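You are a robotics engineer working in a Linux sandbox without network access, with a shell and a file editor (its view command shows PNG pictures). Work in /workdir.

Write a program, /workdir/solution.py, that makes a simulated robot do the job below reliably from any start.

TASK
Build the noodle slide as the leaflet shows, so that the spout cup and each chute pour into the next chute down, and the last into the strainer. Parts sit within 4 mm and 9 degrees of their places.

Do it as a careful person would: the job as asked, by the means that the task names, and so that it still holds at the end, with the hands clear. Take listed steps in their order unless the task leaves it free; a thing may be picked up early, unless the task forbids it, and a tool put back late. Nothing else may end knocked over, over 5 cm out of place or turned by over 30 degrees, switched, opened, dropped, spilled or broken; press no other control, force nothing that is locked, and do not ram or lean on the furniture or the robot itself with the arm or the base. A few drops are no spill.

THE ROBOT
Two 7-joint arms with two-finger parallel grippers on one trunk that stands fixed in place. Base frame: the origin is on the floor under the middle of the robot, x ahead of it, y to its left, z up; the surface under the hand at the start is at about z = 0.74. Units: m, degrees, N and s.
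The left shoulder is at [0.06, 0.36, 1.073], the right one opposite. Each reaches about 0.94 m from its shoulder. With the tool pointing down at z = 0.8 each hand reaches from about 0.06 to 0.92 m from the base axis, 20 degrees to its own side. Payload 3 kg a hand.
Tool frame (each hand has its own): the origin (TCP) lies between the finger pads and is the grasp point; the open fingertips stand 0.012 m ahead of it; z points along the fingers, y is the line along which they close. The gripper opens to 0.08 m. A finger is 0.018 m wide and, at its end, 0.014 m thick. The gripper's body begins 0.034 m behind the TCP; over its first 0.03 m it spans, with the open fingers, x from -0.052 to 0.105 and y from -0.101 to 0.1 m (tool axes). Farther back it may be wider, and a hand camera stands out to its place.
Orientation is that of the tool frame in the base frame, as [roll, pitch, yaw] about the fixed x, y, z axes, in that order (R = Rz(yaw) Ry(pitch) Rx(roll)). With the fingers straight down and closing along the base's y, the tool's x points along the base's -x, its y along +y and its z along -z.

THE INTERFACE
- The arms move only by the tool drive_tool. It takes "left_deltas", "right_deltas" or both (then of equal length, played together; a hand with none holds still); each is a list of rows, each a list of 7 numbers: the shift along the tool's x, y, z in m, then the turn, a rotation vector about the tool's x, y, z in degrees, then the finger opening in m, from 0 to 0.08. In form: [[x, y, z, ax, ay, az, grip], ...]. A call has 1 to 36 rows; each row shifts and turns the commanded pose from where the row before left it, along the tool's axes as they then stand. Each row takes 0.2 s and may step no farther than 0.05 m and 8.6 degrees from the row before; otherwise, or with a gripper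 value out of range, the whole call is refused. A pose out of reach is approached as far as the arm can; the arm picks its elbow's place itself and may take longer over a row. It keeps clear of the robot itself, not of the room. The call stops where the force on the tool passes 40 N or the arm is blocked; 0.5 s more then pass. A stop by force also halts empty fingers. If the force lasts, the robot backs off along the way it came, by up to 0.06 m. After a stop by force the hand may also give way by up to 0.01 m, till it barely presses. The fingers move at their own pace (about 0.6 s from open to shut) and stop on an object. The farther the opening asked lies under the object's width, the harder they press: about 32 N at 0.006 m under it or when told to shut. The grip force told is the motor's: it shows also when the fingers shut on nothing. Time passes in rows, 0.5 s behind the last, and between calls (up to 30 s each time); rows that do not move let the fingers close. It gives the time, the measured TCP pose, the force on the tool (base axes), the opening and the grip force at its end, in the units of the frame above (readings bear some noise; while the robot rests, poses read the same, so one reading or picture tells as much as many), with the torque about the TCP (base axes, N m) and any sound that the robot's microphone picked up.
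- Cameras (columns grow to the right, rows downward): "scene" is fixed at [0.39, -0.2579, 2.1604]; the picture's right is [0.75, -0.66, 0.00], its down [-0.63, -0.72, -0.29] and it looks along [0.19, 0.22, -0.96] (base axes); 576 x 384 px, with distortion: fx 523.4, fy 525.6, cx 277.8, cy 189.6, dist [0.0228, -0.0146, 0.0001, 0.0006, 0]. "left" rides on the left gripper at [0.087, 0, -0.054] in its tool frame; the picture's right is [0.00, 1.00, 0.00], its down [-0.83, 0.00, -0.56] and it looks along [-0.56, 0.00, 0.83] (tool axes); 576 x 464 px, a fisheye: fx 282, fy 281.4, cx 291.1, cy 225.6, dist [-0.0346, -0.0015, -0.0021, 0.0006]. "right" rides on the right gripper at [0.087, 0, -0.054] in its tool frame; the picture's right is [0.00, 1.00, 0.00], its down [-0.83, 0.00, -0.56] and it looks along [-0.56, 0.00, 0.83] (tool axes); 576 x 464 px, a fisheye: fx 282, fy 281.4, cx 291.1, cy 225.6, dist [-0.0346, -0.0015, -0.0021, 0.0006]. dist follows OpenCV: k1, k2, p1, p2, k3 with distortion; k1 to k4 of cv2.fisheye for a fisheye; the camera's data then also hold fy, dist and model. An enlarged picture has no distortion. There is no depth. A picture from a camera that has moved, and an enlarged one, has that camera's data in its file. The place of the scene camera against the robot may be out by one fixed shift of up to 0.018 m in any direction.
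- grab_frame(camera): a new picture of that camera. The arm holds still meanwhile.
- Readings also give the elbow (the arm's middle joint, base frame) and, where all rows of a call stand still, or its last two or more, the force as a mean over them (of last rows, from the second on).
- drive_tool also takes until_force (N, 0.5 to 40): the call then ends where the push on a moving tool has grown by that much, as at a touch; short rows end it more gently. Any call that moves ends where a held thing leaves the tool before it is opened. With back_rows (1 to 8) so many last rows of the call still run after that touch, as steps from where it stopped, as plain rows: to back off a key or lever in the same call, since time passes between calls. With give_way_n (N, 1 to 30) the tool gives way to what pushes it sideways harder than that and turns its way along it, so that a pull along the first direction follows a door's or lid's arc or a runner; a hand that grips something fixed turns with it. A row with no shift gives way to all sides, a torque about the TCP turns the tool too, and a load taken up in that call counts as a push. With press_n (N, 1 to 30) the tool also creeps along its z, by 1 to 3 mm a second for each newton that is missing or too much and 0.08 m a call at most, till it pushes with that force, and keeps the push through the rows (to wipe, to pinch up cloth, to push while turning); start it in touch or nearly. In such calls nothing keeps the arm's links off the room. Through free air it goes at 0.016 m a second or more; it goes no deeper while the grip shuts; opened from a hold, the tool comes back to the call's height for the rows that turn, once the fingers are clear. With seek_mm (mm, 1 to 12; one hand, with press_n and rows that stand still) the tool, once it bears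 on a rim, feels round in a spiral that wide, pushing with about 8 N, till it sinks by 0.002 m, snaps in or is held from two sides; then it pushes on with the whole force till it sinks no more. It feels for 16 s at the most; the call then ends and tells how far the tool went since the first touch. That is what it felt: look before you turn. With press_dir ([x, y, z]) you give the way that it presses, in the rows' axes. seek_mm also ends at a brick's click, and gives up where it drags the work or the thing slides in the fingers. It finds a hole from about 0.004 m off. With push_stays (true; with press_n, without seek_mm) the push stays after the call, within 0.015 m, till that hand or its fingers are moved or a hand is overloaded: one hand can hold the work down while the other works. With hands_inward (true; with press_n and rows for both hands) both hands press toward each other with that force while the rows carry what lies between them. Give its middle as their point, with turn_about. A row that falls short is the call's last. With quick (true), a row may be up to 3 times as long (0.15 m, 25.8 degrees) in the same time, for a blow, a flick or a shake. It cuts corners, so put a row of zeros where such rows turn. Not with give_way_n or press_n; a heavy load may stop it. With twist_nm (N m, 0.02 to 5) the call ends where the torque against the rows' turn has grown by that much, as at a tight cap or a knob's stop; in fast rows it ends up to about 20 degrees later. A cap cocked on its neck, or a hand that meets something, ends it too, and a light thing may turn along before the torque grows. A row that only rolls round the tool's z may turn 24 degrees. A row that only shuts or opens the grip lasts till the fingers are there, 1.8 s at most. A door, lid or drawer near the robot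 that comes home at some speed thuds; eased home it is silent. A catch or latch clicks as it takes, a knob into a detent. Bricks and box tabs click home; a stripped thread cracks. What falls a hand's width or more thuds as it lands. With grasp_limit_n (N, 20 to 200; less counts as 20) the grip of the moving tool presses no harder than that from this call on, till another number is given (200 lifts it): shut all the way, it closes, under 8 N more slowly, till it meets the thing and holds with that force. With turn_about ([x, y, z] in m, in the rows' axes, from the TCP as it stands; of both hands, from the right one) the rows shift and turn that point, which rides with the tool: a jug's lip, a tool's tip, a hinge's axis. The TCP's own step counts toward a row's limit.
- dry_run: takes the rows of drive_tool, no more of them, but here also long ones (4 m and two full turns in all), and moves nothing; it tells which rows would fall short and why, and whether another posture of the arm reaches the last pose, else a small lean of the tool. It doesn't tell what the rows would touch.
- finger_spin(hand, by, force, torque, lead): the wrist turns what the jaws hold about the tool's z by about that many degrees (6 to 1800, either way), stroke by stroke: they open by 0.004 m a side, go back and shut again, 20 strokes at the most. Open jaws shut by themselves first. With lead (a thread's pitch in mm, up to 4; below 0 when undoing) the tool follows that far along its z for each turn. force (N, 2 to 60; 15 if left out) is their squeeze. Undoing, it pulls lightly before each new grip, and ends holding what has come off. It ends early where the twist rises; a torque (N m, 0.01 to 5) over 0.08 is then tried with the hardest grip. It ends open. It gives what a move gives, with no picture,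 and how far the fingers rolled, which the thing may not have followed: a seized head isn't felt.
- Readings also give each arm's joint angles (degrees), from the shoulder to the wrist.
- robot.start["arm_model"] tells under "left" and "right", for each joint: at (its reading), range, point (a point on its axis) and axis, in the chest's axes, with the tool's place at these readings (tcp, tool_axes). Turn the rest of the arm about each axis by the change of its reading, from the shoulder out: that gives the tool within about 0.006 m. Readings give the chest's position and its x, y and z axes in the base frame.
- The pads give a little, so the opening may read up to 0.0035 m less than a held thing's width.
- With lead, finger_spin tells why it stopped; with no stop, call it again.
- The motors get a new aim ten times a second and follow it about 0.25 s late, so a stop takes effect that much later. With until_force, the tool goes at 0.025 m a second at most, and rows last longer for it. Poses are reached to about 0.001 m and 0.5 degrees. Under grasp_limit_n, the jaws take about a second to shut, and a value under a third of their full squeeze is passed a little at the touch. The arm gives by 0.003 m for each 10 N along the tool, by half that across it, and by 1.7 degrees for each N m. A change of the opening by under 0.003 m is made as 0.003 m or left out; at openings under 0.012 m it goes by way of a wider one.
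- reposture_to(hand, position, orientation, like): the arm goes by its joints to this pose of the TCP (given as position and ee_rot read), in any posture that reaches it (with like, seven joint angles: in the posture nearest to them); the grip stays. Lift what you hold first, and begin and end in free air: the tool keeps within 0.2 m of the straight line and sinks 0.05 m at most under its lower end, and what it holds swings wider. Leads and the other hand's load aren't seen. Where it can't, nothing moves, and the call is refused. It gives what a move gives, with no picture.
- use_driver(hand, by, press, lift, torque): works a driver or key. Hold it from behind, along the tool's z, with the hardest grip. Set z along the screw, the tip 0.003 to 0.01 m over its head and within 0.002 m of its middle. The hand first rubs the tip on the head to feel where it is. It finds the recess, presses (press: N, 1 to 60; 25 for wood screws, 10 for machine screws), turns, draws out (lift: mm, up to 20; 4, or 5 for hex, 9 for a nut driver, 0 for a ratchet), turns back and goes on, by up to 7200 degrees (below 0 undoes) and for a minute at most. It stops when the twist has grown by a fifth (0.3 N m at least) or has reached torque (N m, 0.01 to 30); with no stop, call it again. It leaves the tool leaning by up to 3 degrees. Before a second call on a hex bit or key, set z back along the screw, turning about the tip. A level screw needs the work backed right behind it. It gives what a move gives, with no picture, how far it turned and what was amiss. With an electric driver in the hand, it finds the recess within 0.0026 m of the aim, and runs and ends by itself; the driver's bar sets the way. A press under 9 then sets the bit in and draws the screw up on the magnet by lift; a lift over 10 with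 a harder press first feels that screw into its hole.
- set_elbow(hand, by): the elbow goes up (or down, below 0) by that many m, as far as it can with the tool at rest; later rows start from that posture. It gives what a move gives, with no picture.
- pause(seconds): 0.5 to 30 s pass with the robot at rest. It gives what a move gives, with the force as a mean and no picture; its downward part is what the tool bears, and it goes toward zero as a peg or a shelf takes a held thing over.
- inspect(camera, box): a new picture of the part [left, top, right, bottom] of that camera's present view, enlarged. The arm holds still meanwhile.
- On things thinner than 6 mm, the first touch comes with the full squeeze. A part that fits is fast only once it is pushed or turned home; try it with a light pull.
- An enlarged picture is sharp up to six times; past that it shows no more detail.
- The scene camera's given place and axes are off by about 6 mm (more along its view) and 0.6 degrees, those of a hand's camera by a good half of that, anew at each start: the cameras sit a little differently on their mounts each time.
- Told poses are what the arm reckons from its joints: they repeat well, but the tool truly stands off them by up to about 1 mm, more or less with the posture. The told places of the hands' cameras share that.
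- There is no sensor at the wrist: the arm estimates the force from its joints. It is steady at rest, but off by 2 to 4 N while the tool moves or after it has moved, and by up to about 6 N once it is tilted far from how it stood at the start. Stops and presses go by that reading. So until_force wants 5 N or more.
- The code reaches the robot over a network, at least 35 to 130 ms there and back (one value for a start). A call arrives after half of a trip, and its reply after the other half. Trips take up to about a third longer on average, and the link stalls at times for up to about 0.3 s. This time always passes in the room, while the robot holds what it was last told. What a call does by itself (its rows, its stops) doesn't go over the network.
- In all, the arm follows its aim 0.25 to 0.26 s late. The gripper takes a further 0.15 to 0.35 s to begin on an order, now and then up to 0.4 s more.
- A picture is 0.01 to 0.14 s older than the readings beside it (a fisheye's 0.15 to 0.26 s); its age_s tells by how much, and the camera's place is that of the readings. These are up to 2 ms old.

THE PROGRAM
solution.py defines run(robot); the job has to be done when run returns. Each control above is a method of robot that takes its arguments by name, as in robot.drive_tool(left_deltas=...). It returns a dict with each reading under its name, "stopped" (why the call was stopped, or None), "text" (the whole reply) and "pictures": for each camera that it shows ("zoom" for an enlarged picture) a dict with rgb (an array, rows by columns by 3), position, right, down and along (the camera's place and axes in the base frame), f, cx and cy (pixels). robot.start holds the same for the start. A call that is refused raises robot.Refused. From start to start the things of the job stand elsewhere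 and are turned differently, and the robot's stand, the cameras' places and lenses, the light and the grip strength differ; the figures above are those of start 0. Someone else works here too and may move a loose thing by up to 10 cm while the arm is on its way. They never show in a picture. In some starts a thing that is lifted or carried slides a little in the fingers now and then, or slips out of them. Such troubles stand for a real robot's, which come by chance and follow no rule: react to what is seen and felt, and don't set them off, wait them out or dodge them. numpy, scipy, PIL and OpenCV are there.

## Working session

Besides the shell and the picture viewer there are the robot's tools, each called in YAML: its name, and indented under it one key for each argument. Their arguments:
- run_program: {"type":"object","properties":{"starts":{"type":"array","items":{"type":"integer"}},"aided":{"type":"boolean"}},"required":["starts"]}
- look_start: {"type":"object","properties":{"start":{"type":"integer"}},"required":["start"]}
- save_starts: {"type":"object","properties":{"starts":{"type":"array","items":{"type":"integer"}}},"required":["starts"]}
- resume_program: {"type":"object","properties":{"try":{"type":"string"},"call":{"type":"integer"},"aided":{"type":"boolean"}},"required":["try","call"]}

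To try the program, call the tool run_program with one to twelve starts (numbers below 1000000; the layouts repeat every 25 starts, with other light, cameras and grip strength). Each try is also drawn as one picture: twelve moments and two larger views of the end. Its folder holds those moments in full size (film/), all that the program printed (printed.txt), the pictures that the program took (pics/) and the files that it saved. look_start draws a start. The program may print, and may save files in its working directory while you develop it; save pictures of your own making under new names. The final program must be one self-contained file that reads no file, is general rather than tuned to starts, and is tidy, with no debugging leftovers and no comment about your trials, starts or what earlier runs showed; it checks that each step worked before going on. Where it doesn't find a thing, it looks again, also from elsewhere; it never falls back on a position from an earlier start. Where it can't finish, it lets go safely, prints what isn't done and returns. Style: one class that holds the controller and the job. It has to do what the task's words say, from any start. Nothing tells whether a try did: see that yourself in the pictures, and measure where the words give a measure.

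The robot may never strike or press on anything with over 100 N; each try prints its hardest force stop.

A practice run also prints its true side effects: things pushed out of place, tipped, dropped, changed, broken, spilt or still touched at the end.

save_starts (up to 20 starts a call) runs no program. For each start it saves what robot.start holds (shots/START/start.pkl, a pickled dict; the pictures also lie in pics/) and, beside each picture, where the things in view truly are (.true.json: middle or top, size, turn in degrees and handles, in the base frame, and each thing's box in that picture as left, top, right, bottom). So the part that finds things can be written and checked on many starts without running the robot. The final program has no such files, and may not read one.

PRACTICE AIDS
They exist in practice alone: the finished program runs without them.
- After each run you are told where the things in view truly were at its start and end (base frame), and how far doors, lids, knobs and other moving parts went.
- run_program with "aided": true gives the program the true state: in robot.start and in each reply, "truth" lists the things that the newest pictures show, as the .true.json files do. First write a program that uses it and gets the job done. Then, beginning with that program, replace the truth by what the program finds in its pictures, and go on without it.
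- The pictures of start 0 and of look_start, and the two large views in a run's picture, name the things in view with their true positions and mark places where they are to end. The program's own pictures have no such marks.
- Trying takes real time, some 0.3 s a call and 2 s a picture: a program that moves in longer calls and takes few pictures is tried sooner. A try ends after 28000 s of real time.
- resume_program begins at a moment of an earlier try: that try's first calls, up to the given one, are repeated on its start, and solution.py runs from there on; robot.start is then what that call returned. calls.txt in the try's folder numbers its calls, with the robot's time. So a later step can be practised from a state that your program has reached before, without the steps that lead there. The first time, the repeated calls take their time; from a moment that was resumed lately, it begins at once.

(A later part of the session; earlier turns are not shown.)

```bash
cd /workdir && head -c 28000 src/40_vision.py
```

```text
# ---------------------------------------------------------------- pictures

COLOURS = ("dark", "red", "green", "yellow", "navy", "blue", "paper", "cream", "white")  # the rarer ones first
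SLANTS = 6
# How far a thing may be from where it is expected, in mm and degrees, each from firm to loose.
STANDING_PLAYS = ((1, 1, 0.7, 0.1, 0.1, 1), (3, 3, 0.7, 0.1, 0.1, 3))
FALLEN_PLAYS = ((2, 2, 2, 3, 3, 2), (4, 4, 4, 8, 8, 4))
BASIN_PLAYS = ((1.5, 1.5, 1, 0.1, 0.1, 0.5), (8, 8, 1, 0.1, 0.1, 3))
HELD_PLAYS = ((1.2, 0.7, 1.2, 0.3, 1.5, 0.7), (2.5, 1, 2.5, 5, 5, 1), (8, 0.7, 8, 1, 14, 1.5))
SEATED_PLAYS = ((1.5, 1.5, 1, 1, 1, 2), (3, 3, 3, 6, 6, 4), (8, 8, 7, 12, 12, 10))


def ramp(value, low, high):
    return np.clip((value - low) / (high - low), 0, 1)


def camera_of(picture):
    at = pose(picture["position"])
    at[:3, :3] = Rotation.from_matrix(np.stack([picture[way] for way in ("right", "down", "along")], 1)).as_matrix()
    return at


def lens_of(picture):
    return Record(fx=float(picture["f"]), fy=float(picture["fy"]), cx=float(picture["cx"]), cy=float(picture["cy"]),
                  k=[float(each) for each in picture["dist"]])


def white_of(rgb):
    """The logarithm of white's red, green and blue, by the gripper's grey body at the picture's foot."""
    return np.log(np.median(rgb[425:455, 200:380].reshape(-1, 3), 0) + 8.0) + [0.32, 0.37, 0.42]


def colour_maps(rgb, white):
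    """How well each pixel matches each colour."""
    logs = np.log(cv2.GaussianBlur(rgb.astype(np.float32), (0, 0), 0.7) + 8) - white.astype(np.float32)
    warm, cool, light = logs[..., 0] - logs[..., 1], logs[..., 2] - logs[..., 1], logs.mean(-1)
    plain = ramp(abs(warm - 0.02), 0.14, 0.07)
    grey = plain * ramp(abs(cool - 0.01), 0.15, 0.07)
    maps = {
        "dark": ramp(light, -0.7, -1.4),
        "red": ramp(warm + cool, 0.15, 0.45),
        "green": ramp(warm, -0.02, -0.12) * ramp(cool, -0.15, -0.35),
        "yellow": ramp(warm, 0.03, 0.1) * ramp(warm + cool, -0.12, -0.28),
        "navy": ramp(cool - warm, 0.12, 0.28) * ramp(light, -0.35, -0.6),
        "blue": ramp(cool - warm, 0.07, 0.17) * ramp(light, -0.8, -0.5),
        "paper": grey * ramp(light, -0.4, -0.15),
        "cream": plain * ramp(cool, -0.03, -0.1) * ramp(cool, -0.65, -0.45) * ramp(light, -1.3, -0.7),
        "white": grey * ramp(light, -0.9, -0.3)}
    return np.uint8([maps[name] * 255 for name in COLOURS])


def gradients(rgb):
    """The picture's slopes to the right and downward, as shares of the brightness about."""
    smooth = cv2.GaussianBlur(rgb.astype(np.float32), (0, 0), 0.9)
    about = 8 * (cv2.GaussianBlur(smooth.mean(-1), (0, 0), 6)[..., None] * 0.5 + 90)
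    return cv2.Sobel(smooth, -1, 1, 0) / about, cv2.Sobel(smooth, -1, 0, 1) / about


def edge_maps(right, down):
    """Thin edges, sorted by the slant of their normals."""
    angle = 0.5 * np.arctan2(2 * dot(right, down), dot(right, right) - dot(down, down))
    strength = np.sqrt(dot(right, right) + dot(down, down))
    rows, columns = np.indices(angle.shape, np.float32)
    beside = [cv2.remap(strength, columns + way * np.cos(angle), rows + way * np.sin(angle), cv2.INTER_LINEAR)
              for way in (-1, 1)]
    thin = ramp(strength, 0.012, 0.045) * (strength >= np.maximum(*beside))
    misses = [abs(wrap(np.degrees(angle) - slant * 180 / SLANTS, 180)) for slant in range(SLANTS)]
    return np.uint8([thin * ramp(miss, 35, 20) * 255 for miss in misses])


def blurred(view, blur):
    """The colour maps, then the edge maps, as rows of pixels, spread by about so many pixels."""
    spread = 2.0 ** int(np.clip(np.round(np.log2(max(blur, 1))), 0, 3))
    if spread not in view.spread:
        maps = [cv2.GaussianBlur(each, (0, 0), 0.6 * spread) for each in view.colours]
        maps += [cv2.convertScaleAbs(cv2.GaussianBlur(each * np.float32(2.5 * spread), (0, 0), spread))
                 for each in view.edges]
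        view.spread[spread] = np.reshape(maps, (len(maps), -1))
    return view.spread[spread]


def project(view, points, poses):
    """Columns and rows in a fisheye picture of a thing's points, for each of its poses."""
    into = (inverse(view.camera) @ poses)[..., :3, :].astype(np.float32)
    local = into.reshape(-1, 4) @ np.vstack([points.T, np.ones(len(points))]).astype(np.float32)
    x, y, z = np.moveaxis(local.reshape(*into.shape[:-1], len(points)), -2, 0)
    aside = np.sqrt(x * x + y * y + 1e-12)
    angle = np.arctan2(aside, z)
    square, lens, k = angle * angle, view.lens, view.lens.k
    scale = angle * (1 + square * (k[0] + square * (k[1] + square * (k[2] + square * k[3])))) / aside
    return x * scale * lens.fx + lens.cx, y * scale * lens.fy + lens.cy


def pixels(view, columns, rows):
    """Flat indices of these pixels; the picture's border stands for all beyond it."""
    height, width = view.free.shape
    return (np.clip(rows + 0.5, 0, height - 1).astype(np.int32) * width
            + np.clip(columns + 0.5, 0, width - 1).astype(np.int32))


def in_sight(view, points, at):
    return view.free.ravel()[pixels(view, *project(view, points, at))]


def lens_circle(lens, shape):
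    free = np.zeros(shape, np.uint8)
    cv2.circle(free, (int(lens.cx), int(lens.cy)), int(lens.fx), 1, -1)
    free[:3], free[-3:], free[:, :3], free[:, -3:] = 0, 0, 0, 0
    return free.astype(bool)


def unmasked(view):
    return Record(**{**vars(view), "free": lens_circle(view.lens, view.free.shape)})


def without(view, balls):
    """The view less the pixels that the balls cover."""
    free = view.free.astype(np.uint8)
    distance = length(balls[:, :3] - place_of(view.camera))
    shown = distance > 4 * balls[:, 3]
    radii = view.lens.fx * balls[shown, 3] / distance[shown] * 1.3
    for column, row, radius in zip(*project(view, balls[shown, :3], pose()), radii):
        cv2.circle(free, (int(column), int(row)), int(radius) + 1, 0, -1)
    return Record(**{**vars(view), "free": free.astype(bool)})


# ---------------------------------------------------------------- matching models to pictures

@lru_cache(maxsize=None)
def model(name, mark=False):
    """A kind's solids with samples of their surface; with mark, only the solid that shows its turn."""
    solids = KINDS[name].solids[-1:] if mark else KINDS[name].solids
    rough = surface(solids, 4 * MM)[0]
    size = length(np.ptp(rough, axis=0))
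    points, normals, colours = surface(solids, float(np.clip(size / 60, 1.0 * MM, 4 * MM)))
    return Record(solids=solids, own=placed(KINDS[name].solids, pose()), size=size, points=points, normals=normals,
                  colours=colours, palette=sorted(set(colours), key=COLOURS.index),
                  middle=(rough.min(0) + rough.max(0)) / 2)


def middle_of(name, at):
    return apply(at, model(name).middle)[0]


def sketch(shape, eye, per_colour, spacing):
    """What an eye in a model's frame sees of it: coloured points, and points on edges with tangents."""
    facing = dot(shape.normals, unit(eye - shape.points)).clip(0)
    patches, areas = [], []
    for colour in shape.palette:
        weights = facing * (shape.colours == colour) + 1e-12
        points = shape.points[spread_evenly(weights, 2 * per_colour)]
        shown = ~hidden(points, eye, shape.own)
        patches.append(points[spread_evenly(shown + 1e-9, per_colour)])
        areas.append(weights.sum() * shown.mean())
    points, tangents = edges(shape.solids, eye, spacing)
    shown = (length(np.cross(tangents, unit(points - eye))) > 0.3) & ~hidden(points, eye, shape.own)
    say = np.diag(ramp(np.array(areas) / (sum(areas) + 1.0), 0.0, 0.03))
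    return Record(patches=np.vstack(patches), says=np.repeat(say, per_colour, 0), points=points[shown],
                  tangents=tangents[shown],
                  channels=np.repeat([COLOURS.index(colour) for colour in shape.palette], per_colour))


@lru_cache(maxsize=None)
def stock_sketch(name, mark, azimuth, elevation):
    shape = model(name, mark)
    eye = shape.middle + apply(upright(yaw=azimuth) @ pose(turn=(0, -elevation, 0)), [0.3, 0, 0])[0]
    drawn = sketch(shape, eye, 24, shape.size / 35)
    every = slice(None, None, len(drawn.points) // 110 + 1)
    drawn.points, drawn.tangents = drawn.points[every], drawn.tangents[every]
    return drawn


def edge_normals(view, drawn, poses):
    """Where a sketch's edge points show, and the angles of their normals there."""
    columns, rows = project(view, drawn.points, poses)
    next_columns, next_rows = project(view, drawn.points + 0.5 * MM * drawn.tangents, poses)
    return columns, rows, np.arctan2(next_columns - columns, rows - next_rows)


def evidence(view, drawn, poses, blur, with_edges=True):
    """For each pose, what the view shows of a sketch's colours and edges, and what it could show."""
    maps, free = blurred(view, blur), view.free.ravel()
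    out = np.zeros((2, len(poses), drawn.says.shape[1] + 1))
    at = pixels(view, *project(view, drawn.patches, poses))
    out[:, :, :-1] = (maps[drawn.channels, at] * free[at]) @ drawn.says / 255, free[at] @ drawn.says
    if with_edges:
        columns, rows, angles = edge_normals(view, drawn, poses)
        at, slants = pixels(view, columns, rows), np.round(angles / np.pi * SLANTS).astype(int) % SLANTS
        out[:, :, -1] = (maps[len(COLOURS) + slants, at] * free[at]).sum(1) / 255, free[at].sum(1)
    return out


def likeness(found):
    """From 0 to 1, the agreement in colours times that in edges; what is hardly seen counts little."""
    means = (found[0] + 1.2) / (found[1] + 6)
    return np.exp(np.log(means[:, :-1]).mean(1)) * means[:, -1]


def rough_likeness(name, poses, views, vagueness, mark=False, with_edges=True):
    """The likeness of a kind at many poses, by stock sketches and with edges spread by the vagueness."""
    shape = model(name, mark)
    found = np.zeros((2, len(poses), len(shape.palette) + 1))
    for view in views:
        way = np.einsum("ni,nij->nj", place_of(view.camera) - place_of(poses), poses[:, :3, :3]) - shape.middle
        azimuth = np.round(np.degrees(np.arctan2(way[:, 1], way[:, 0])) / 15) * 15
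        elevation = np.round(np.degrees(np.arcsin(unit(way)[:, 2])) / 15) * 15
        sides_seen, which = np.unique(azimuth + 1j * elevation, return_inverse=True)
        blur = vagueness * view.lens.fx / np.median(length(way))
        for index, side in enumerate(sides_seen):
            chosen = np.flatnonzero(which == index)
            drawn = stock_sketch(name, mark, side.real, side.imag)
            found[:, chosen] += evidence(view, drawn, poses[chosen], blur, with_edges)
    return likeness(found)


def settle(name, pivots, inner, views, play, tries):
    """The likest place near each pivot, by a random search that narrows. The kind stands at inner from its pivot."""
    chance = np.random.default_rng(0)
    lever = length(middle_of(name, inner)) + model(name).size / 4
    vagueness, shrink = max(*play[:3], np.radians(min(play[3:].max(), 10)) * lever / 2), 1.0
    while True:
        steps = chance.normal(size=(len(pivots), tries, 6)) * play * shrink
        steps[:, 0] = 0
        tried = nudged(pivots[:, None], steps)
        scores = rough_likeness(name, tried.reshape(-1, 4, 4) @ inner, views, 0.6 * vagueness * shrink)
        scores = scores.reshape(-1, tries)
        pivots = tried[np.arange(len(pivots)), scores.argmax(1)]
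        shrink *= 0.7
        if vagueness * shrink < 0.6 * MM:
            return pivots, scores.max(1)


def exact_sketch(name, at, view, others, mark=False):
    """A kind's sketch for one view, less what the hand and the other things hide."""
    shape, eye = model(name, mark), place_of(view.camera)
    own_eye = apply(inverse(at), eye)[0]
    scale = view.lens.fx / length(own_eye - shape.middle)
    drawn = sketch(shape, own_eye, 60, min(2.2 / scale, shape.size / 25))
    shown = [in_sight(view, points, at) & ~hidden(apply(at, points), eye, others)
             for points in (drawn.patches, drawn.points)]
    return Record(patches=drawn.patches, channels=drawn.channels, says=drawn.says * shown[0][:, None],
                  points=drawn.points[shown[1]], tangents=drawn.tangents[shown[1]], view=view, scale=scale,
                  share=shown[1].sum() / max(len(shown[1]), 1))


def edge_misses(drawn, at, reach):
    """For a sketch's edge points: where they are, the way across them, and how far that way an edge shows."""
    view, points = drawn.view, apply(at, drawn.points)
    across = unit(np.cross(drawn.tangents @ at[:3, :3].T, points - place_of(view.camera)))
    steps = np.linspace(-reach, reach, 17)
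    lines = [np.float32(here[:, None] + (there - here)[:, None] * steps / reach)
             for here, there in zip(project(view, points, pose()), project(view, points + reach * across, pose()))]
    right, down = (cv2.remap(slope, *lines, cv2.INTER_LINEAR) for slope in view.gradients)
    angles = edge_normals(view, drawn, at)[2][:, None, None]
    strength = length(right * np.cos(angles) + down * np.sin(angles))
    askew = length(down * np.cos(angles) - right * np.sin(angles))
    before, middle, after = strength[:, :-2], strength[:, 1:-1], strength[:, 2:]
    peaks = (middle > before) & (middle >= after) & (middle > 0.015) & (askew[:, 1:-1] < 0.5 * middle)
    best = np.argmax(peaks * np.sqrt(middle) * np.exp(-2 * (steps[1:-1] / reach) ** 2), 1)
    before, middle, after, found = (values[np.arange(len(best)), best] for values in (before, middle, after, peaks))
    miss = steps[best + 1] + 0.5 * (before - after) / (before - 2 * middle + after - 1e-9) * (steps[1] - steps[0])
    weight = np.minimum(middle / 0.06, 1) / (1 + (2.5 * miss / reach) ** 2) ** 2
    return points[found], across[found], miss[found], weight[found]


def sharpen(sketches, pivot, inner, expected, play):
    """The pivot that lays the sketches' edges on the views', held to the expected one by its play, and its doubt.

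    Blur and shade make a thing look a little larger or smaller, so each view may swell it by a fraction of a mm.
    """
    stiffness = np.diag(play ** -2.0)
    for reach in (4.0, 3.0, 3.0, 2.2, 2.2, 2.2):
        normal, pull = stiffness.copy(), stiffness @ step_between(pivot, expected)
        for drawn in sketches:
            points, across, miss, weight = edge_misses(drawn, pivot @ inner, reach / drawn.scale)
            if len(points) > 5:
                points, across = apply(inverse(pivot), points), across @ pivot[:3, :3]
                swell = unit(dot(across, points - points.mean(0))) * len(points) ** 0.5
                rows = np.column_stack([across, np.radians(np.cross(points, across)), miss, swell])
                sums = rows.T * weight * (drawn.scale / 1.2) ** 2 @ rows
                sums -= np.outer(sums[7], sums[7]) / (sums[7, 7] + (0.4 * MM) ** -2)
                normal += sums[:6, :6]
                pull += sums[:6, 6]
        pivot = nudged(pivot, np.linalg.solve(normal, pull))
    return pivot, np.linalg.inv(normal)


def measure(name, expected, views, others, play, pivot=None):
    """A kind's pose near an expected one, its doubt, its likeness and how much of it the best view shows.

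    The play, in mm and degrees, tells how far it may have shifted along and turned about the pivot's axes.
    """
    pivot = upright(middle_of(name, expected)) if pivot is None else pivot
    inner, play = inverse(pivot) @ expected, np.multiply(play, [MM, MM, MM, 1, 1, 1])
    rough = settle(name, pivot[None], inner, views, play * 0.7, 150)[0][0]
    sketches = [exact_sketch(name, rough @ inner, view, others) for view in views]
    fine, doubt = sharpen([drawn for drawn in sketches if len(drawn.points)], rough, inner, pivot, play)
    found = sum(evidence(drawn.view, drawn, (fine @ inner)[None], 1) for drawn in sketches)
    return Record(pose=fine @ inner, doubt=doubt, likeness=likeness(found)[0],
                  share=max(drawn.share for drawn in sketches))


def best_fit(name, expected, views, others, plays, pivot=None):
    """Measures with more and more play; a looser fit counts only if it is clearly the better one."""
    fits = [measure(name, expected, views, others, play, pivot) for play in plays]
    return fits[np.argmax([fit.likeness / 1.2 ** index for index, fit in enumerate(fits)])]


def is_gone(name, at, view, others):
    """Whether a kind's rarest colour is plainly missing from where a near view should show it."""
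    found = evidence(view, exact_sketch(name, at, view, others), at[None], 2, with_edges=False)
    shown, possible = found[:, 0, 0]
    return length(place_of(view.camera) - place_of(at)) < 0.3 and shown < 0.15 * possible - 4


def turned_by_mark(name, at, views):
    """The pose turned about its own axis to where the kind's mark shows best."""
    turned = at @ upright(yaw=np.arange(-0.5, 0.5, 1 / 120) * KINDS[name].period)
    return turned[np.argmax(rough_likeness(name, turned, views, 1.2 * MM, mark=True))]


def examine(name, at, views, others):
    """Measures a loose thing in the nearest views that show it."""
    views = sorted(views, key=lambda view: length(place_of(view.camera) - place_of(at))
                   + (in_sight(view, model(name).points[::20], at).mean() < 0.3))[:3]
    plays = FALLEN_PLAYS if has_fallen(at) else np.multiply(STANDING_PLAYS, [1] * 5 + [KINDS[name].period > 0 or 0.01])
    fits = [best_fit(name, at, views, others, plays)]
    if KINDS[name].marked:
        fits.append(measure(name, turned_by_mark(name, fits[0].pose, views), views, others, plays[-1]))
    return max(fits, key=lambda fit: fit.likeness)


def near_colour(colour, middles, views, clearing=0.0):
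    """Which points have the colour close by in most of the views that show them, but not on a ring of this radius."""
    channel, angles = COLOURS.index(colour), np.radians(np.arange(0, 360, 15))[:, None]
    votes, voters = np.zeros((2, len(middles)))
    for view in views:
        gaps = cv2.distanceTransform(np.uint8((view.colours[channel] < 150) | ~view.free), cv2.DIST_L2, 3).ravel()
        columns, rows = project(view, middles, pose())
        at, scale = pixels(view, columns, rows), view.lens.fx / length(middles - place_of(view.camera))
        shown, close = view.free.ravel()[at], gaps[at] < 0.03 * scale
        if clearing:
            about = pixels(view, columns + clearing * scale * np.cos(angles), rows + clearing * scale * np.sin(angles))
            close &= view.colours[channel].ravel()[about].mean(0) < 20
        votes += shown & close
        voters += shown
    return votes > 0.45 * voters


def at_rest(name, fall):
    """A kind's pose after a fall, with its middle over the origin and its lowest point on the floor."""
    at = pose(turn=fall)
    return pose(-np.append(middle_of(name, at)[:2], apply(at, model(name).points)[:, 2].min())) @ at


def search(name, rest, spots, step, views):
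    """Of a kind at rest in any turn on a grid of spots, the few poses that settle into the best likeness.

    A part of one plain colour would match any cloth of that colour, so it has to stand out from what is round it.
    """
    shape, period = model(name), 360 if has_fallen(rest) else KINDS[name].period
    size, plain = shape.size, len(shape.palette) == 1 and bool(KINDS[name].holds)
    colour = max(shape.palette, key=list(shape.colours).count) if has_fallen(rest) else shape.palette[0]
    spots = spots[near_colour(colour, spots + middle_of(name, rest) * UP, views, 0.6 * size * plain)]
    if not len(spots):
        return []
    count = int(np.radians(period) * size / 2.5 / step) + 1 if period > 90 else 1
    pivots = upright(spots[:, None], np.arange(count) * period / count).reshape(-1, 4, 4)
    match = rough_likeness(name, pivots @ rest, views, 0.6 * step, with_edges=False)
    pivots = pivots[np.argsort(-match)[:4000]]
    match = rough_likeness(name, pivots @ rest, views, 0.6 * step)
    extent = apply(pivots, np.array([[-1, 0, 0], [1, 0, 0]]) * size / 3 * (period > 90))
    seeds = []
    while len(seeds) < 25 and match.max() > 0:
        seeds.append(pivots[np.argmax(match)])
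        match[length(extent - extent[np.argmax(match)]).max(1) < 2.5 * step] = 0
    give = [4 * MM, 10, 5] if has_fallen(rest) else [1 * MM, 0, 0]
    play = np.array([step, step, *give, np.degrees(2.5 * step / size)]) * 0.7
    seeds, match = settle(name, np.array(seeds), rest, views, play, 60 if has_fallen(rest) else 30)
    return seeds[np.argsort(-match)[:3]] @ rest
```

```bash
cd /workdir && sed -n 1,380p src/50_job.py
```

```text
# ---------------------------------------------------------------- the job

DETOUR_EFFORT = 5.0
LIKE_ENOUGH = 0.2
ELBOW_ROOM = 0.17
# A wall twists out of a weak pinch; to turn the basin, the fingers stand askew across it like a fork.
FORK_ANGLE, FORK_PLAY, WALL_OPENING = 45, 12 * MM, 22 * MM
# A hand waits far enough out that its elbow stays ahead of its shoulder, and can't swing out against the wall.
PARKING, BEYOND_TRAY = (0.68, 0.37, 1.12), 0.15
# Poses of the left hand as (x, y, z, yaw, tilt); the right hand's are their mirror images.
LOOKOUTS = ((0.62, 0.36, 1.02, -50, 5), (0.56, 0.2, 1.04, 0, 0), (0.6, 0.02, 1.0, 55, 10))
TABLE_SPOTS = [(0.72, 0.0), (0.72, -0.33), (0.72, 0.33)]


class NoodleSlide:
    """The controller and the job. Whatever doesn't work raises RuntimeError, and is taken up anew.

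    Each thing has a pose, which is None while it is missing, and once it is built in, a seat on the basin.
    """

    def __init__(self, robot):
        start = robot.start
        self.robot, self.reading = robot, start
        self.shoulder = {hand: np.add(start["chest position"], start["arm_model"][hand]["point"][0]) for hand in HANDS}
        self.mount = {hand: inverse(self.tool(hand)) @ camera_of(start["pictures"][hand]) for hand in HANDS}
        self.opening = dict.fromkeys(HANDS, WIDE_OPEN)
        self.white = {}
        largest_first = sorted((name for name, _ in STEPS), key=lambda name: -model(name).size)
        self.things = [Record(name=name, pose=None, seat=None, last_seen=None, alarms=0, shifts=0)
                       for name in ["basin", "blue tray", "cream tray", "leaflet", *largest_first]]
        self.basin, self.leaflet = self.things[0], self.things[3]
        self.trays, self.parts = self.things[1:3], self.things[4:]
        self.held = None
        self.slide_in_doubt = False
        self.setbacks, self.chance = 0, np.random.default_rng(0)

    # ------------------------------------------------------------ what stands where

    def known(self, things, but=()):
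        return [thing for thing in things if thing.pose is not None and not any(thing is other for other in but)]

    def solids(self, but=()):
        """The solids of all things that are known and in no hand."""
        things = self.known(self.things, [*but, self.held and self.held.part])
        return [body for thing in things for body in placed(KINDS[thing.name].solids, thing.pose)]

    def obstacles(self, hand, but=()):
        """All that a hand has to keep clear of, while the other one is parked."""
        wall = max([NEAREST_WALL] + [tray.pose[1, 3] + WALL_BEYOND_TRAY for tray in self.known(self.trays)])
        parked = self.parking(OTHER[hand])
        bodies = TABLE + placed(WALL, pose((0, wall, 0))) + placed(PARKED_ARM, pose(place_of(parked)))
        if self.held and self.held.hand != hand:
            bodies += placed(KINDS[self.held.part.name].solids, parked @ inverse(self.held.grip.tool))
        return self.solids(but) + bodies

    def parking(self, hand):
        x, y, z = PARKING
        y = max([y] + [SIDE[hand] * tray.pose[1, 3] + BEYOND_TRAY for tray in self.known(self.trays)])
        return pointing((x, SIDE[hand] * y, z))

    def built(self):
        """The parts that are built in, highest first."""
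        return sorted((part for part in self.parts if part.seat is not None), key=lambda part: -part.seat[2, 3])

    def top_of_tower(self, seat):
        """The highest part that is built over the same peg or ring as the seat, if there is one."""
        return next((part for part in self.built() if np.allclose(part.seat[:2, 3], seat[:2, 3])), None)

    def open_steps(self):
        return [(name, seat) for name, seat in STEPS
                if not any(np.allclose(place_of(part.seat), place_of(seat)) for part in self.built())]

    def note_basin(self, at):
        """Notes where the basin stands, and with it all that is built on it."""
        self.basin.pose = upright((*place_of(at)[:2], TABLE_HEIGHT), yaw_of(at))
        for part in self.built():
            part.pose = self.basin.pose @ part.seat

    @staticmethod
    def note_missing(thing):
        thing.last_seen, thing.pose, thing.seat = thing.pose, None, None

    @staticmethod
    def is_over(vessel, spots):
        return (abs(apply(inverse(vessel.pose), spots))[:, :2] < KINDS[vessel.name].solids[0].high[:2]).all(1)

    def floor_under(self, spots):
        """The height at which a part would stand on each spot."""
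        heights = np.full(len(spots), TABLE_HEIGHT)
        for thing in self.known([self.basin, *self.trays]):
            heights[self.is_over(thing, spots)] += KINDS[thing.name].solids[0].outline[-1, 1]
        return heights

    # ------------------------------------------------------------ moving

    def tool(self, hand):
        at = pose(self.reading[hand + "_position"])
        at[:3, :3] = Rotation.from_euler("xyz", self.reading[hand + "_ee_rot"], degrees=True).as_matrix()
        return at

    def gap(self, hand):
        return self.reading[hand + "_gripper_width"]

    def command(self, control, **arguments):
        """Gives the robot one order, and follows the held part by the readings."""
        try:
            self.reading = control(**arguments)
        except self.robot.Refused as refusal:
            raise RuntimeError(f"the robot refused: {refusal}") from refusal
        if self.held:
            hand, part, grip = self.held.hand, self.held.part, self.held.grip
            part.pose = self.tool(hand) @ inverse(grip.tool)
            if self.gap(hand) < grip.width - 6 * MM or "left the tool" in (self.reading["stopped"] or ""):
                self.note_missing(part)
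                self.let_go(hand, grip.opening)
                raise RuntimeError(f"the {part.name} slipped out of the fingers")

    def drive(self, hand, poses=(), opening=None, rest=0, **options):
        """Sets the fingers, leads the tool through the poses and lets it rest. Tells why it stopped, if it did."""
        track = [self.tool(hand)]
        if opening is not None:
            self.opening[hand] = float(min(opening, WIDE_OPEN))
            track.append(track[0])
        for index, at in enumerate(poses):
            track += [*track[-1:] * (index > 0), *glide(self.shoulder[hand], track[-1], at)]
        track = np.array(track + track[-1:] * rest)
        rows = np.column_stack([step_between(track[:-1], track[1:]), np.full(len(track) - 1, self.opening[hand])])
        for first in range(0, len(rows), 36):
            self.command(self.robot.drive_tool, **{hand + "_deltas": rows[first:first + 36].tolist()}, **options)
            if self.reading["stopped"]:
                break
        return self.reading["stopped"]

    def move(self, hand, *poses, opening=None, rest=2):
        """Drives through free air and makes sure that the tool gets there."""
        for _ in range(2):
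            stopped = self.drive(hand, poses, opening, rest)
            if stopped:
                self.rise(hand)
                raise RuntimeError(f"the {hand} hand was stopped: {stopped}")
            poses, opening = poses[-1:], None
            miss = step_between(self.tool(hand), poses[0])
            if length(miss[:3]) < 5 * MM and length(miss[3:]) < 2:
                return
        raise RuntimeError(f"the {hand} hand fell short")

    def rise(self, hand):
        """Frees a hand that may be hemmed in."""
        if self.tool(hand)[2, 3] < PARKING[2]:
            self.drive(hand, [raised(self.tool(hand), HOVER)], until_force=8)

    def raise_elbow(self, hand):
        """Keeps the forearm where the planning takes it to be."""
        if length(self.reading[hand + "_elbow"] - posture(self.shoulder[hand], self.tool(hand)).elbow) > 0.045:
            self.command(self.robot.set_elbow, hand=hand, by=0.1)

    def way_to(self, hand, goal):
        """Corners of a free way for the tool, if there is one; at need it leads by the parking place."""
        holding = self.held and self.held.hand == hand
        balls = laden(self.held.part.name, self.held.grip) if holding else hand_balls(self.opening[hand])
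        way, parking = partial(route, self.shoulder[hand], balls=balls, bodies=self.obstacles(hand)), self.parking(hand)
        direct = way(self.tool(hand), goal)
        legs = [direct] if direct else [way(self.tool(hand), parking), way(parking, goal)]
        return all(legs) and sum(legs, [])

    def go(self, hand, goal):
        corners = self.way_to(hand, goal)
        if not corners:
            self.rise(hand)
            raise RuntimeError(f"the {hand} hand has no free way")
        self.move(hand, *corners)

    def park(self, hand):
        if not is_near(self.tool(hand), self.parking(hand)):
            self.go(hand, self.parking(hand))

    def come_forward(self):
        """Takes the hands from where they start, above all things but maybe close to a wall, straight to parking."""
        for hand in HANDS:
            self.move(hand, self.parking(hand))
            self.raise_elbow(hand)

    # ------------------------------------------------------------ finding

    def look(self, hand):
        """A view from the hand's camera, less the hand itself."""
        picture, tool = self.robot.grab_frame(camera=hand)["pictures"][hand], self.tool(hand)
        rgb, lens, slopes = picture["rgb"], lens_of(picture), gradients(picture["rgb"])
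        view = Record(hand=hand, tool=tool, camera=tool @ self.mount[hand], lens=lens, spread={}, gradients=slopes,
                      colours=colour_maps(rgb, self.white.setdefault(hand, white_of(rgb))), edges=edge_maps(*slopes),
                      free=lens_circle(lens, rgb.shape[:2]))
        return without(view, moved(hand_balls(self.gap(hand)), tool))

    def past_load(self, view):
        """The view less what the held part covers."""
        return without(view, moved(outline_balls(self.held.part.name), self.held.part.pose)) if self.held else view

    def whims(self, *shape):
        """Extra efforts by chance, so that what has failed is next tried in another way."""
        return self.chance.uniform(0, min(self.setbacks, 4), shape)

    def look_about(self, spot, count, hands=HANDS):
        """Views of a spot from above and from different sides."""
        tools = pointing((0, 0, 0), np.arange(0, 360, 15)[:, None], np.array([-25, -10, 5, 20])).reshape(-1, 4, 4)
        cameras = tools @ CAMERA
        sights = cameras[:, :3, 2]
        tools[:, :3, 3] = spot + sights * ((0.22 + cameras[:, 2, 3]) / sights[:, 2])[:, None] - place_of(cameras)
        efforts = np.array([strain(posture(self.shoulder[hand], tools).joints) for hand in hands])
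        solids = self.solids()
        efforts += [hidden(spot[None] + 0.03 * UP, eye, solids)[0] * 5 for eye in place_of(tools @ CAMERA)]
        efforts += 4 * ramp(tools[:, 0, 3], 0.6, 0.5) + self.whims(*efforts.shape)
        efforts += [[6 * bool(self.held and self.held.hand == hand)] for hand in hands]
        views = []
        while len(views) < count and np.isfinite(efforts).any():
            side, index = np.unravel_index(np.argmin(efforts), efforts.shape)
            hand, efforts[side, index] = hands[side], np.inf
            self.park(OTHER[hand])
            corners = self.way_to(hand, tools[index])
            if corners:
                self.move(hand, *corners)
                views.append(self.past_load(self.look(hand)))
                efforts += 4 * ramp(dot(sights, sights[index]), 0.75, 1.0) + 0.5
                efforts[side] -= 0.5
        return views

    def guesses(self, thing, views, but, lost):
        """Likely poses of a missing thing, by what the known things leave unexplained in the views."""
        name, step = thing.name, float(np.clip(model(thing.name).size / 20, 5 * MM, 20 * MM))
        spots = np.stack(np.meshgrid(np.arange(0.48, 1.15, step), np.arange(-0.8, 0.8, step), TABLE_HEIGHT), -1)
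        spots = spots.reshape(-1, 3)
        if KINDS[name].holds:
            spots[:, 2] = self.floor_under(spots)
        for other in self.known(self.parts + [self.leaflet] * lost, [*but, self.held and self.held.part]):
            spots = spots[length(spots - place_of(other.pose)) > 0.02]
            views = [without(view, moved(outline_balls(other.name), other.pose)) for view in views]
        rests = [pose(), *(at_rest(name, fall) for fall in KINDS[name].falls if lost)]
        return [at for rest in rests for at in search(name, rest, spots, step, views)]

    def stood_up(self, name, at):
        """The two poses in which a kind stands with its middle, and its length, where they are at this pose."""
        spot = middle_of(name, at)
        spot[2] = self.floor_under(spot[None])[0]
        return upright(spot, yaw_of(at) + np.array([0, 180])) @ pose(model(name).middle * [-1, -1, 0])

    def find(self, thing, views):
        """Searches the views for a missing thing, and tells if it is found.

        A part that has got lost may have fallen over or gone far, but more likely it has done neither.
        """
        def credit(fit):
            strayed = length((place_of(fit.pose) - place_of(thing.last_seen))[:2]) if lost else 0
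            return fit.likeness * (1 - 0.2 * has_fallen(fit.pose) - 0.4 * ramp(strayed, 0.15, 0.25))

        name, lost = thing.name, thing.last_seen is not None and thing is not self.basin
        carried = self.built() if thing is self.basin else []
        others = self.solids(carried)
        fits = [examine(name, at, views, others) for at in self.guesses(thing, views, carried, lost)]
        if lost:
            for at in [thing.last_seen, *(fit.pose for fit in sorted(fits, key=credit)[-2:])]:
                fits += [examine(name, standing, views, others) for standing in self.stood_up(name, at)]
            if self.basin.pose is not None and self.is_over(self.basin, place_of(thing.last_seen))[0]:
                fits.append(best_fit(name, thing.last_seen, views[:3], others, SEATED_PLAYS))
        if fits and max(map(credit, fits)) > LIKE_ENOUGH:
            thing.pose = max(fits, key=credit).pose
        return thing.pose is not None

    def look_for(self, thing):
        """Looks for a thing round where it was last seen, and then all over the table."""
        views, spots = [], [] if thing.last_seen is None else [place_of(thing.last_seen)[:2]]
        for spot in spots + TABLE_SPOTS:
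            views += self.look_about(np.array([*spot, TABLE_HEIGHT + 0.02]), 2)
            if self.find(thing, views):
                return
        raise RuntimeError(f"the {thing.name} isn't to be seen")

    def calibrate(self, views):
        """Finds how the cameras sit on their mounts: each must see its own open pads, and all the same basin."""
        def unpacked(values):
            *mounts, basin = nudged(given, values.reshape(3, 6) * [MM, MM, MM, 1, 1, 1])
            return dict(zip(HANDS, mounts)), basin

        def misfits(values):
            mounts, basin = unpacked(values)
            steps = [step_between(basin if name == "basin" else view.tool, view.tool @ mounts[view.hand] @ at)
                     for (name, view), at in zip(sightings, seen)]
            return np.concatenate([*map(np.dot, weights, steps),
                                   values / ([5, 5, 5, 0.5, 0.5, 0.5] * 2 + [50, 50, 0.5, 0.02, 0.02, 50])])

        given = np.array([*self.mount.values(), self.basin.pose])
        sightings = [("open pads", view) for view in views]
        sightings += [("basin", view) for view in views if in_sight(view, model("basin").points, given[2]).mean() > 0.6]
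        for play in ((8, 8, 6, 0.7, 0.7, 2), (3, 3, 3, 0.7, 0.7, 0.7), (3, 3, 3, 0.7, 0.7, 0.7)):
            seen, weights = [], []
            for name, view in sightings:
                expected, scatter = (self.basin.pose, 0.6 * MM) if name == "basin" else (view.tool, 0.2 * MM)
                found = measure(name, expected, [view if name == "basin" else unmasked(view)], [], play, expected)
                seen.append(inverse(view.camera) @ found.pose)
                weights.append(inverse(np.linalg.cholesky(found.doubt / 4 + np.diag([scatter] * 3 + [0.04] * 3) ** 2)))
            self.mount, basin = unpacked(least_squares(misfits, np.zeros(18), loss="soft_l1").x)
            self.note_basin(basin)
            for view in views:
                view.camera = view.tool @ self.mount[view.hand]

    def survey(self):
        """Looks over the table with both cameras, and finds what they show."""
        views = []
        for hand in HANDS:
            self.park(OTHER[hand])
            for x, y, z, yaw, tilt in LOOKOUTS:
                self.go(hand, pointing((x, SIDE[hand] * y, z), SIDE[hand] * yaw, tilt))
                views.append(self.look(hand))
            if self.basin.pose is None and not self.find(self.basin, views):
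                self.look_for(self.basin)
            views += self.look_about(place_of(self.basin.pose) + 0.02 * UP, 1, (hand,))
        self.note_basin(self.basin.pose)
        self.calibrate(views)
        for thing in self.things[1:]:
            self.find(thing, views)

    # ------------------------------------------------------------ checking

    def raise_alarm(self, part):
        """Has a part looked for that a view doesn't show; views that keep missing it are taken for poor ones."""
        part.alarms += 1
        if part.alarms < 4:
            if part.seat is None:
                self.note_missing(part)
            else:
                self.slide_in_doubt = True
            raise RuntimeError(f"the {part.name} isn't where it was")

    def watch(self, view):
        """Makes sure that no part near the hand has left its place."""
        for part in self.known(self.parts, [self.held and self.held.part]):
            if is_gone(part.name, part.pose, view, self.solids([part])):
                self.raise_alarm(part)

    def measure_basin(self, views):
        """The basin's pose as the views show it, if they show enough of it."""
        found = best_fit("basin", self.basin.pose, views, self.solids([self.basin]), BASIN_PLAYS)
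        return found.pose if found.likeness > LIKE_ENOUGH else self.basin.pose

    def check_loose(self, part, view):
        """Measures a loose part anew."""
        found = examine(part.name, part.pose, [view], self.solids([part]))
        if found.likeness < LIKE_ENOUGH / 2:
            self.raise_alarm(part)
        else:
            part.pose = found.pose if has_fallen(part.pose) else raised(found.pose, part.pose[2, 3] - found.pose[2, 3])

    def check_held(self, view):
        """Measures how the held part sits in the fingers."""
        part = self.held.part
        found = best_fit(part.name, part.pose, [view], self.solids(), HELD_PLAYS, view.tool)
        part.pose, self.held.grip.tool = found.pose, inverse(found.pose) @ view.tool

    def measure_seated(self, part, views, plays=SEATED_PLAYS):
        """A built part as the views show it: whether it shows at all, and whether it may be taken to sit right."""
        middle = upright(middle_of(part.name, part.pose))
        found = best_fit(part.name, part.pose, views, self.solids([part]), plays)
        miss = abs(step_between(middle, found.pose @ inverse(part.pose) @ middle))
        in_place = length(miss[:2]) < 5 * MM and miss[2] < 3.5 * MM and lean_of(found.pose) < 6.5
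        in_line = miss[5] < 8 or not KINDS[part.name].period
        shown = found.likeness > 0.75 * LIKE_ENOUGH
        return Record(pose=found.pose, shown=shown, sits_right=in_place and in_line if shown else found.share < 0.5)

    def check_seated(self, part, view):
        """Makes sure that a built part sits in its place."""
        if not self.measure_seated(part, [view]).sits_right:
            self.raise_alarm(part)

    def check_slide(self):
        """Looks the slide over from several sides: the top of each tower tells whether it stands right."""
        views = self.look_about(place_of(self.basin.pose) + 0.08 * UP, 3)
        if not views:
            raise RuntimeError("no hand gets to look at the slide")
        tops = [part for part in self.built() if part is self.top_of_tower(part.seat)]
        fits = [measure(thing.name, thing.pose, views, self.solids([thing]), BASIN_PLAYS[1])
```

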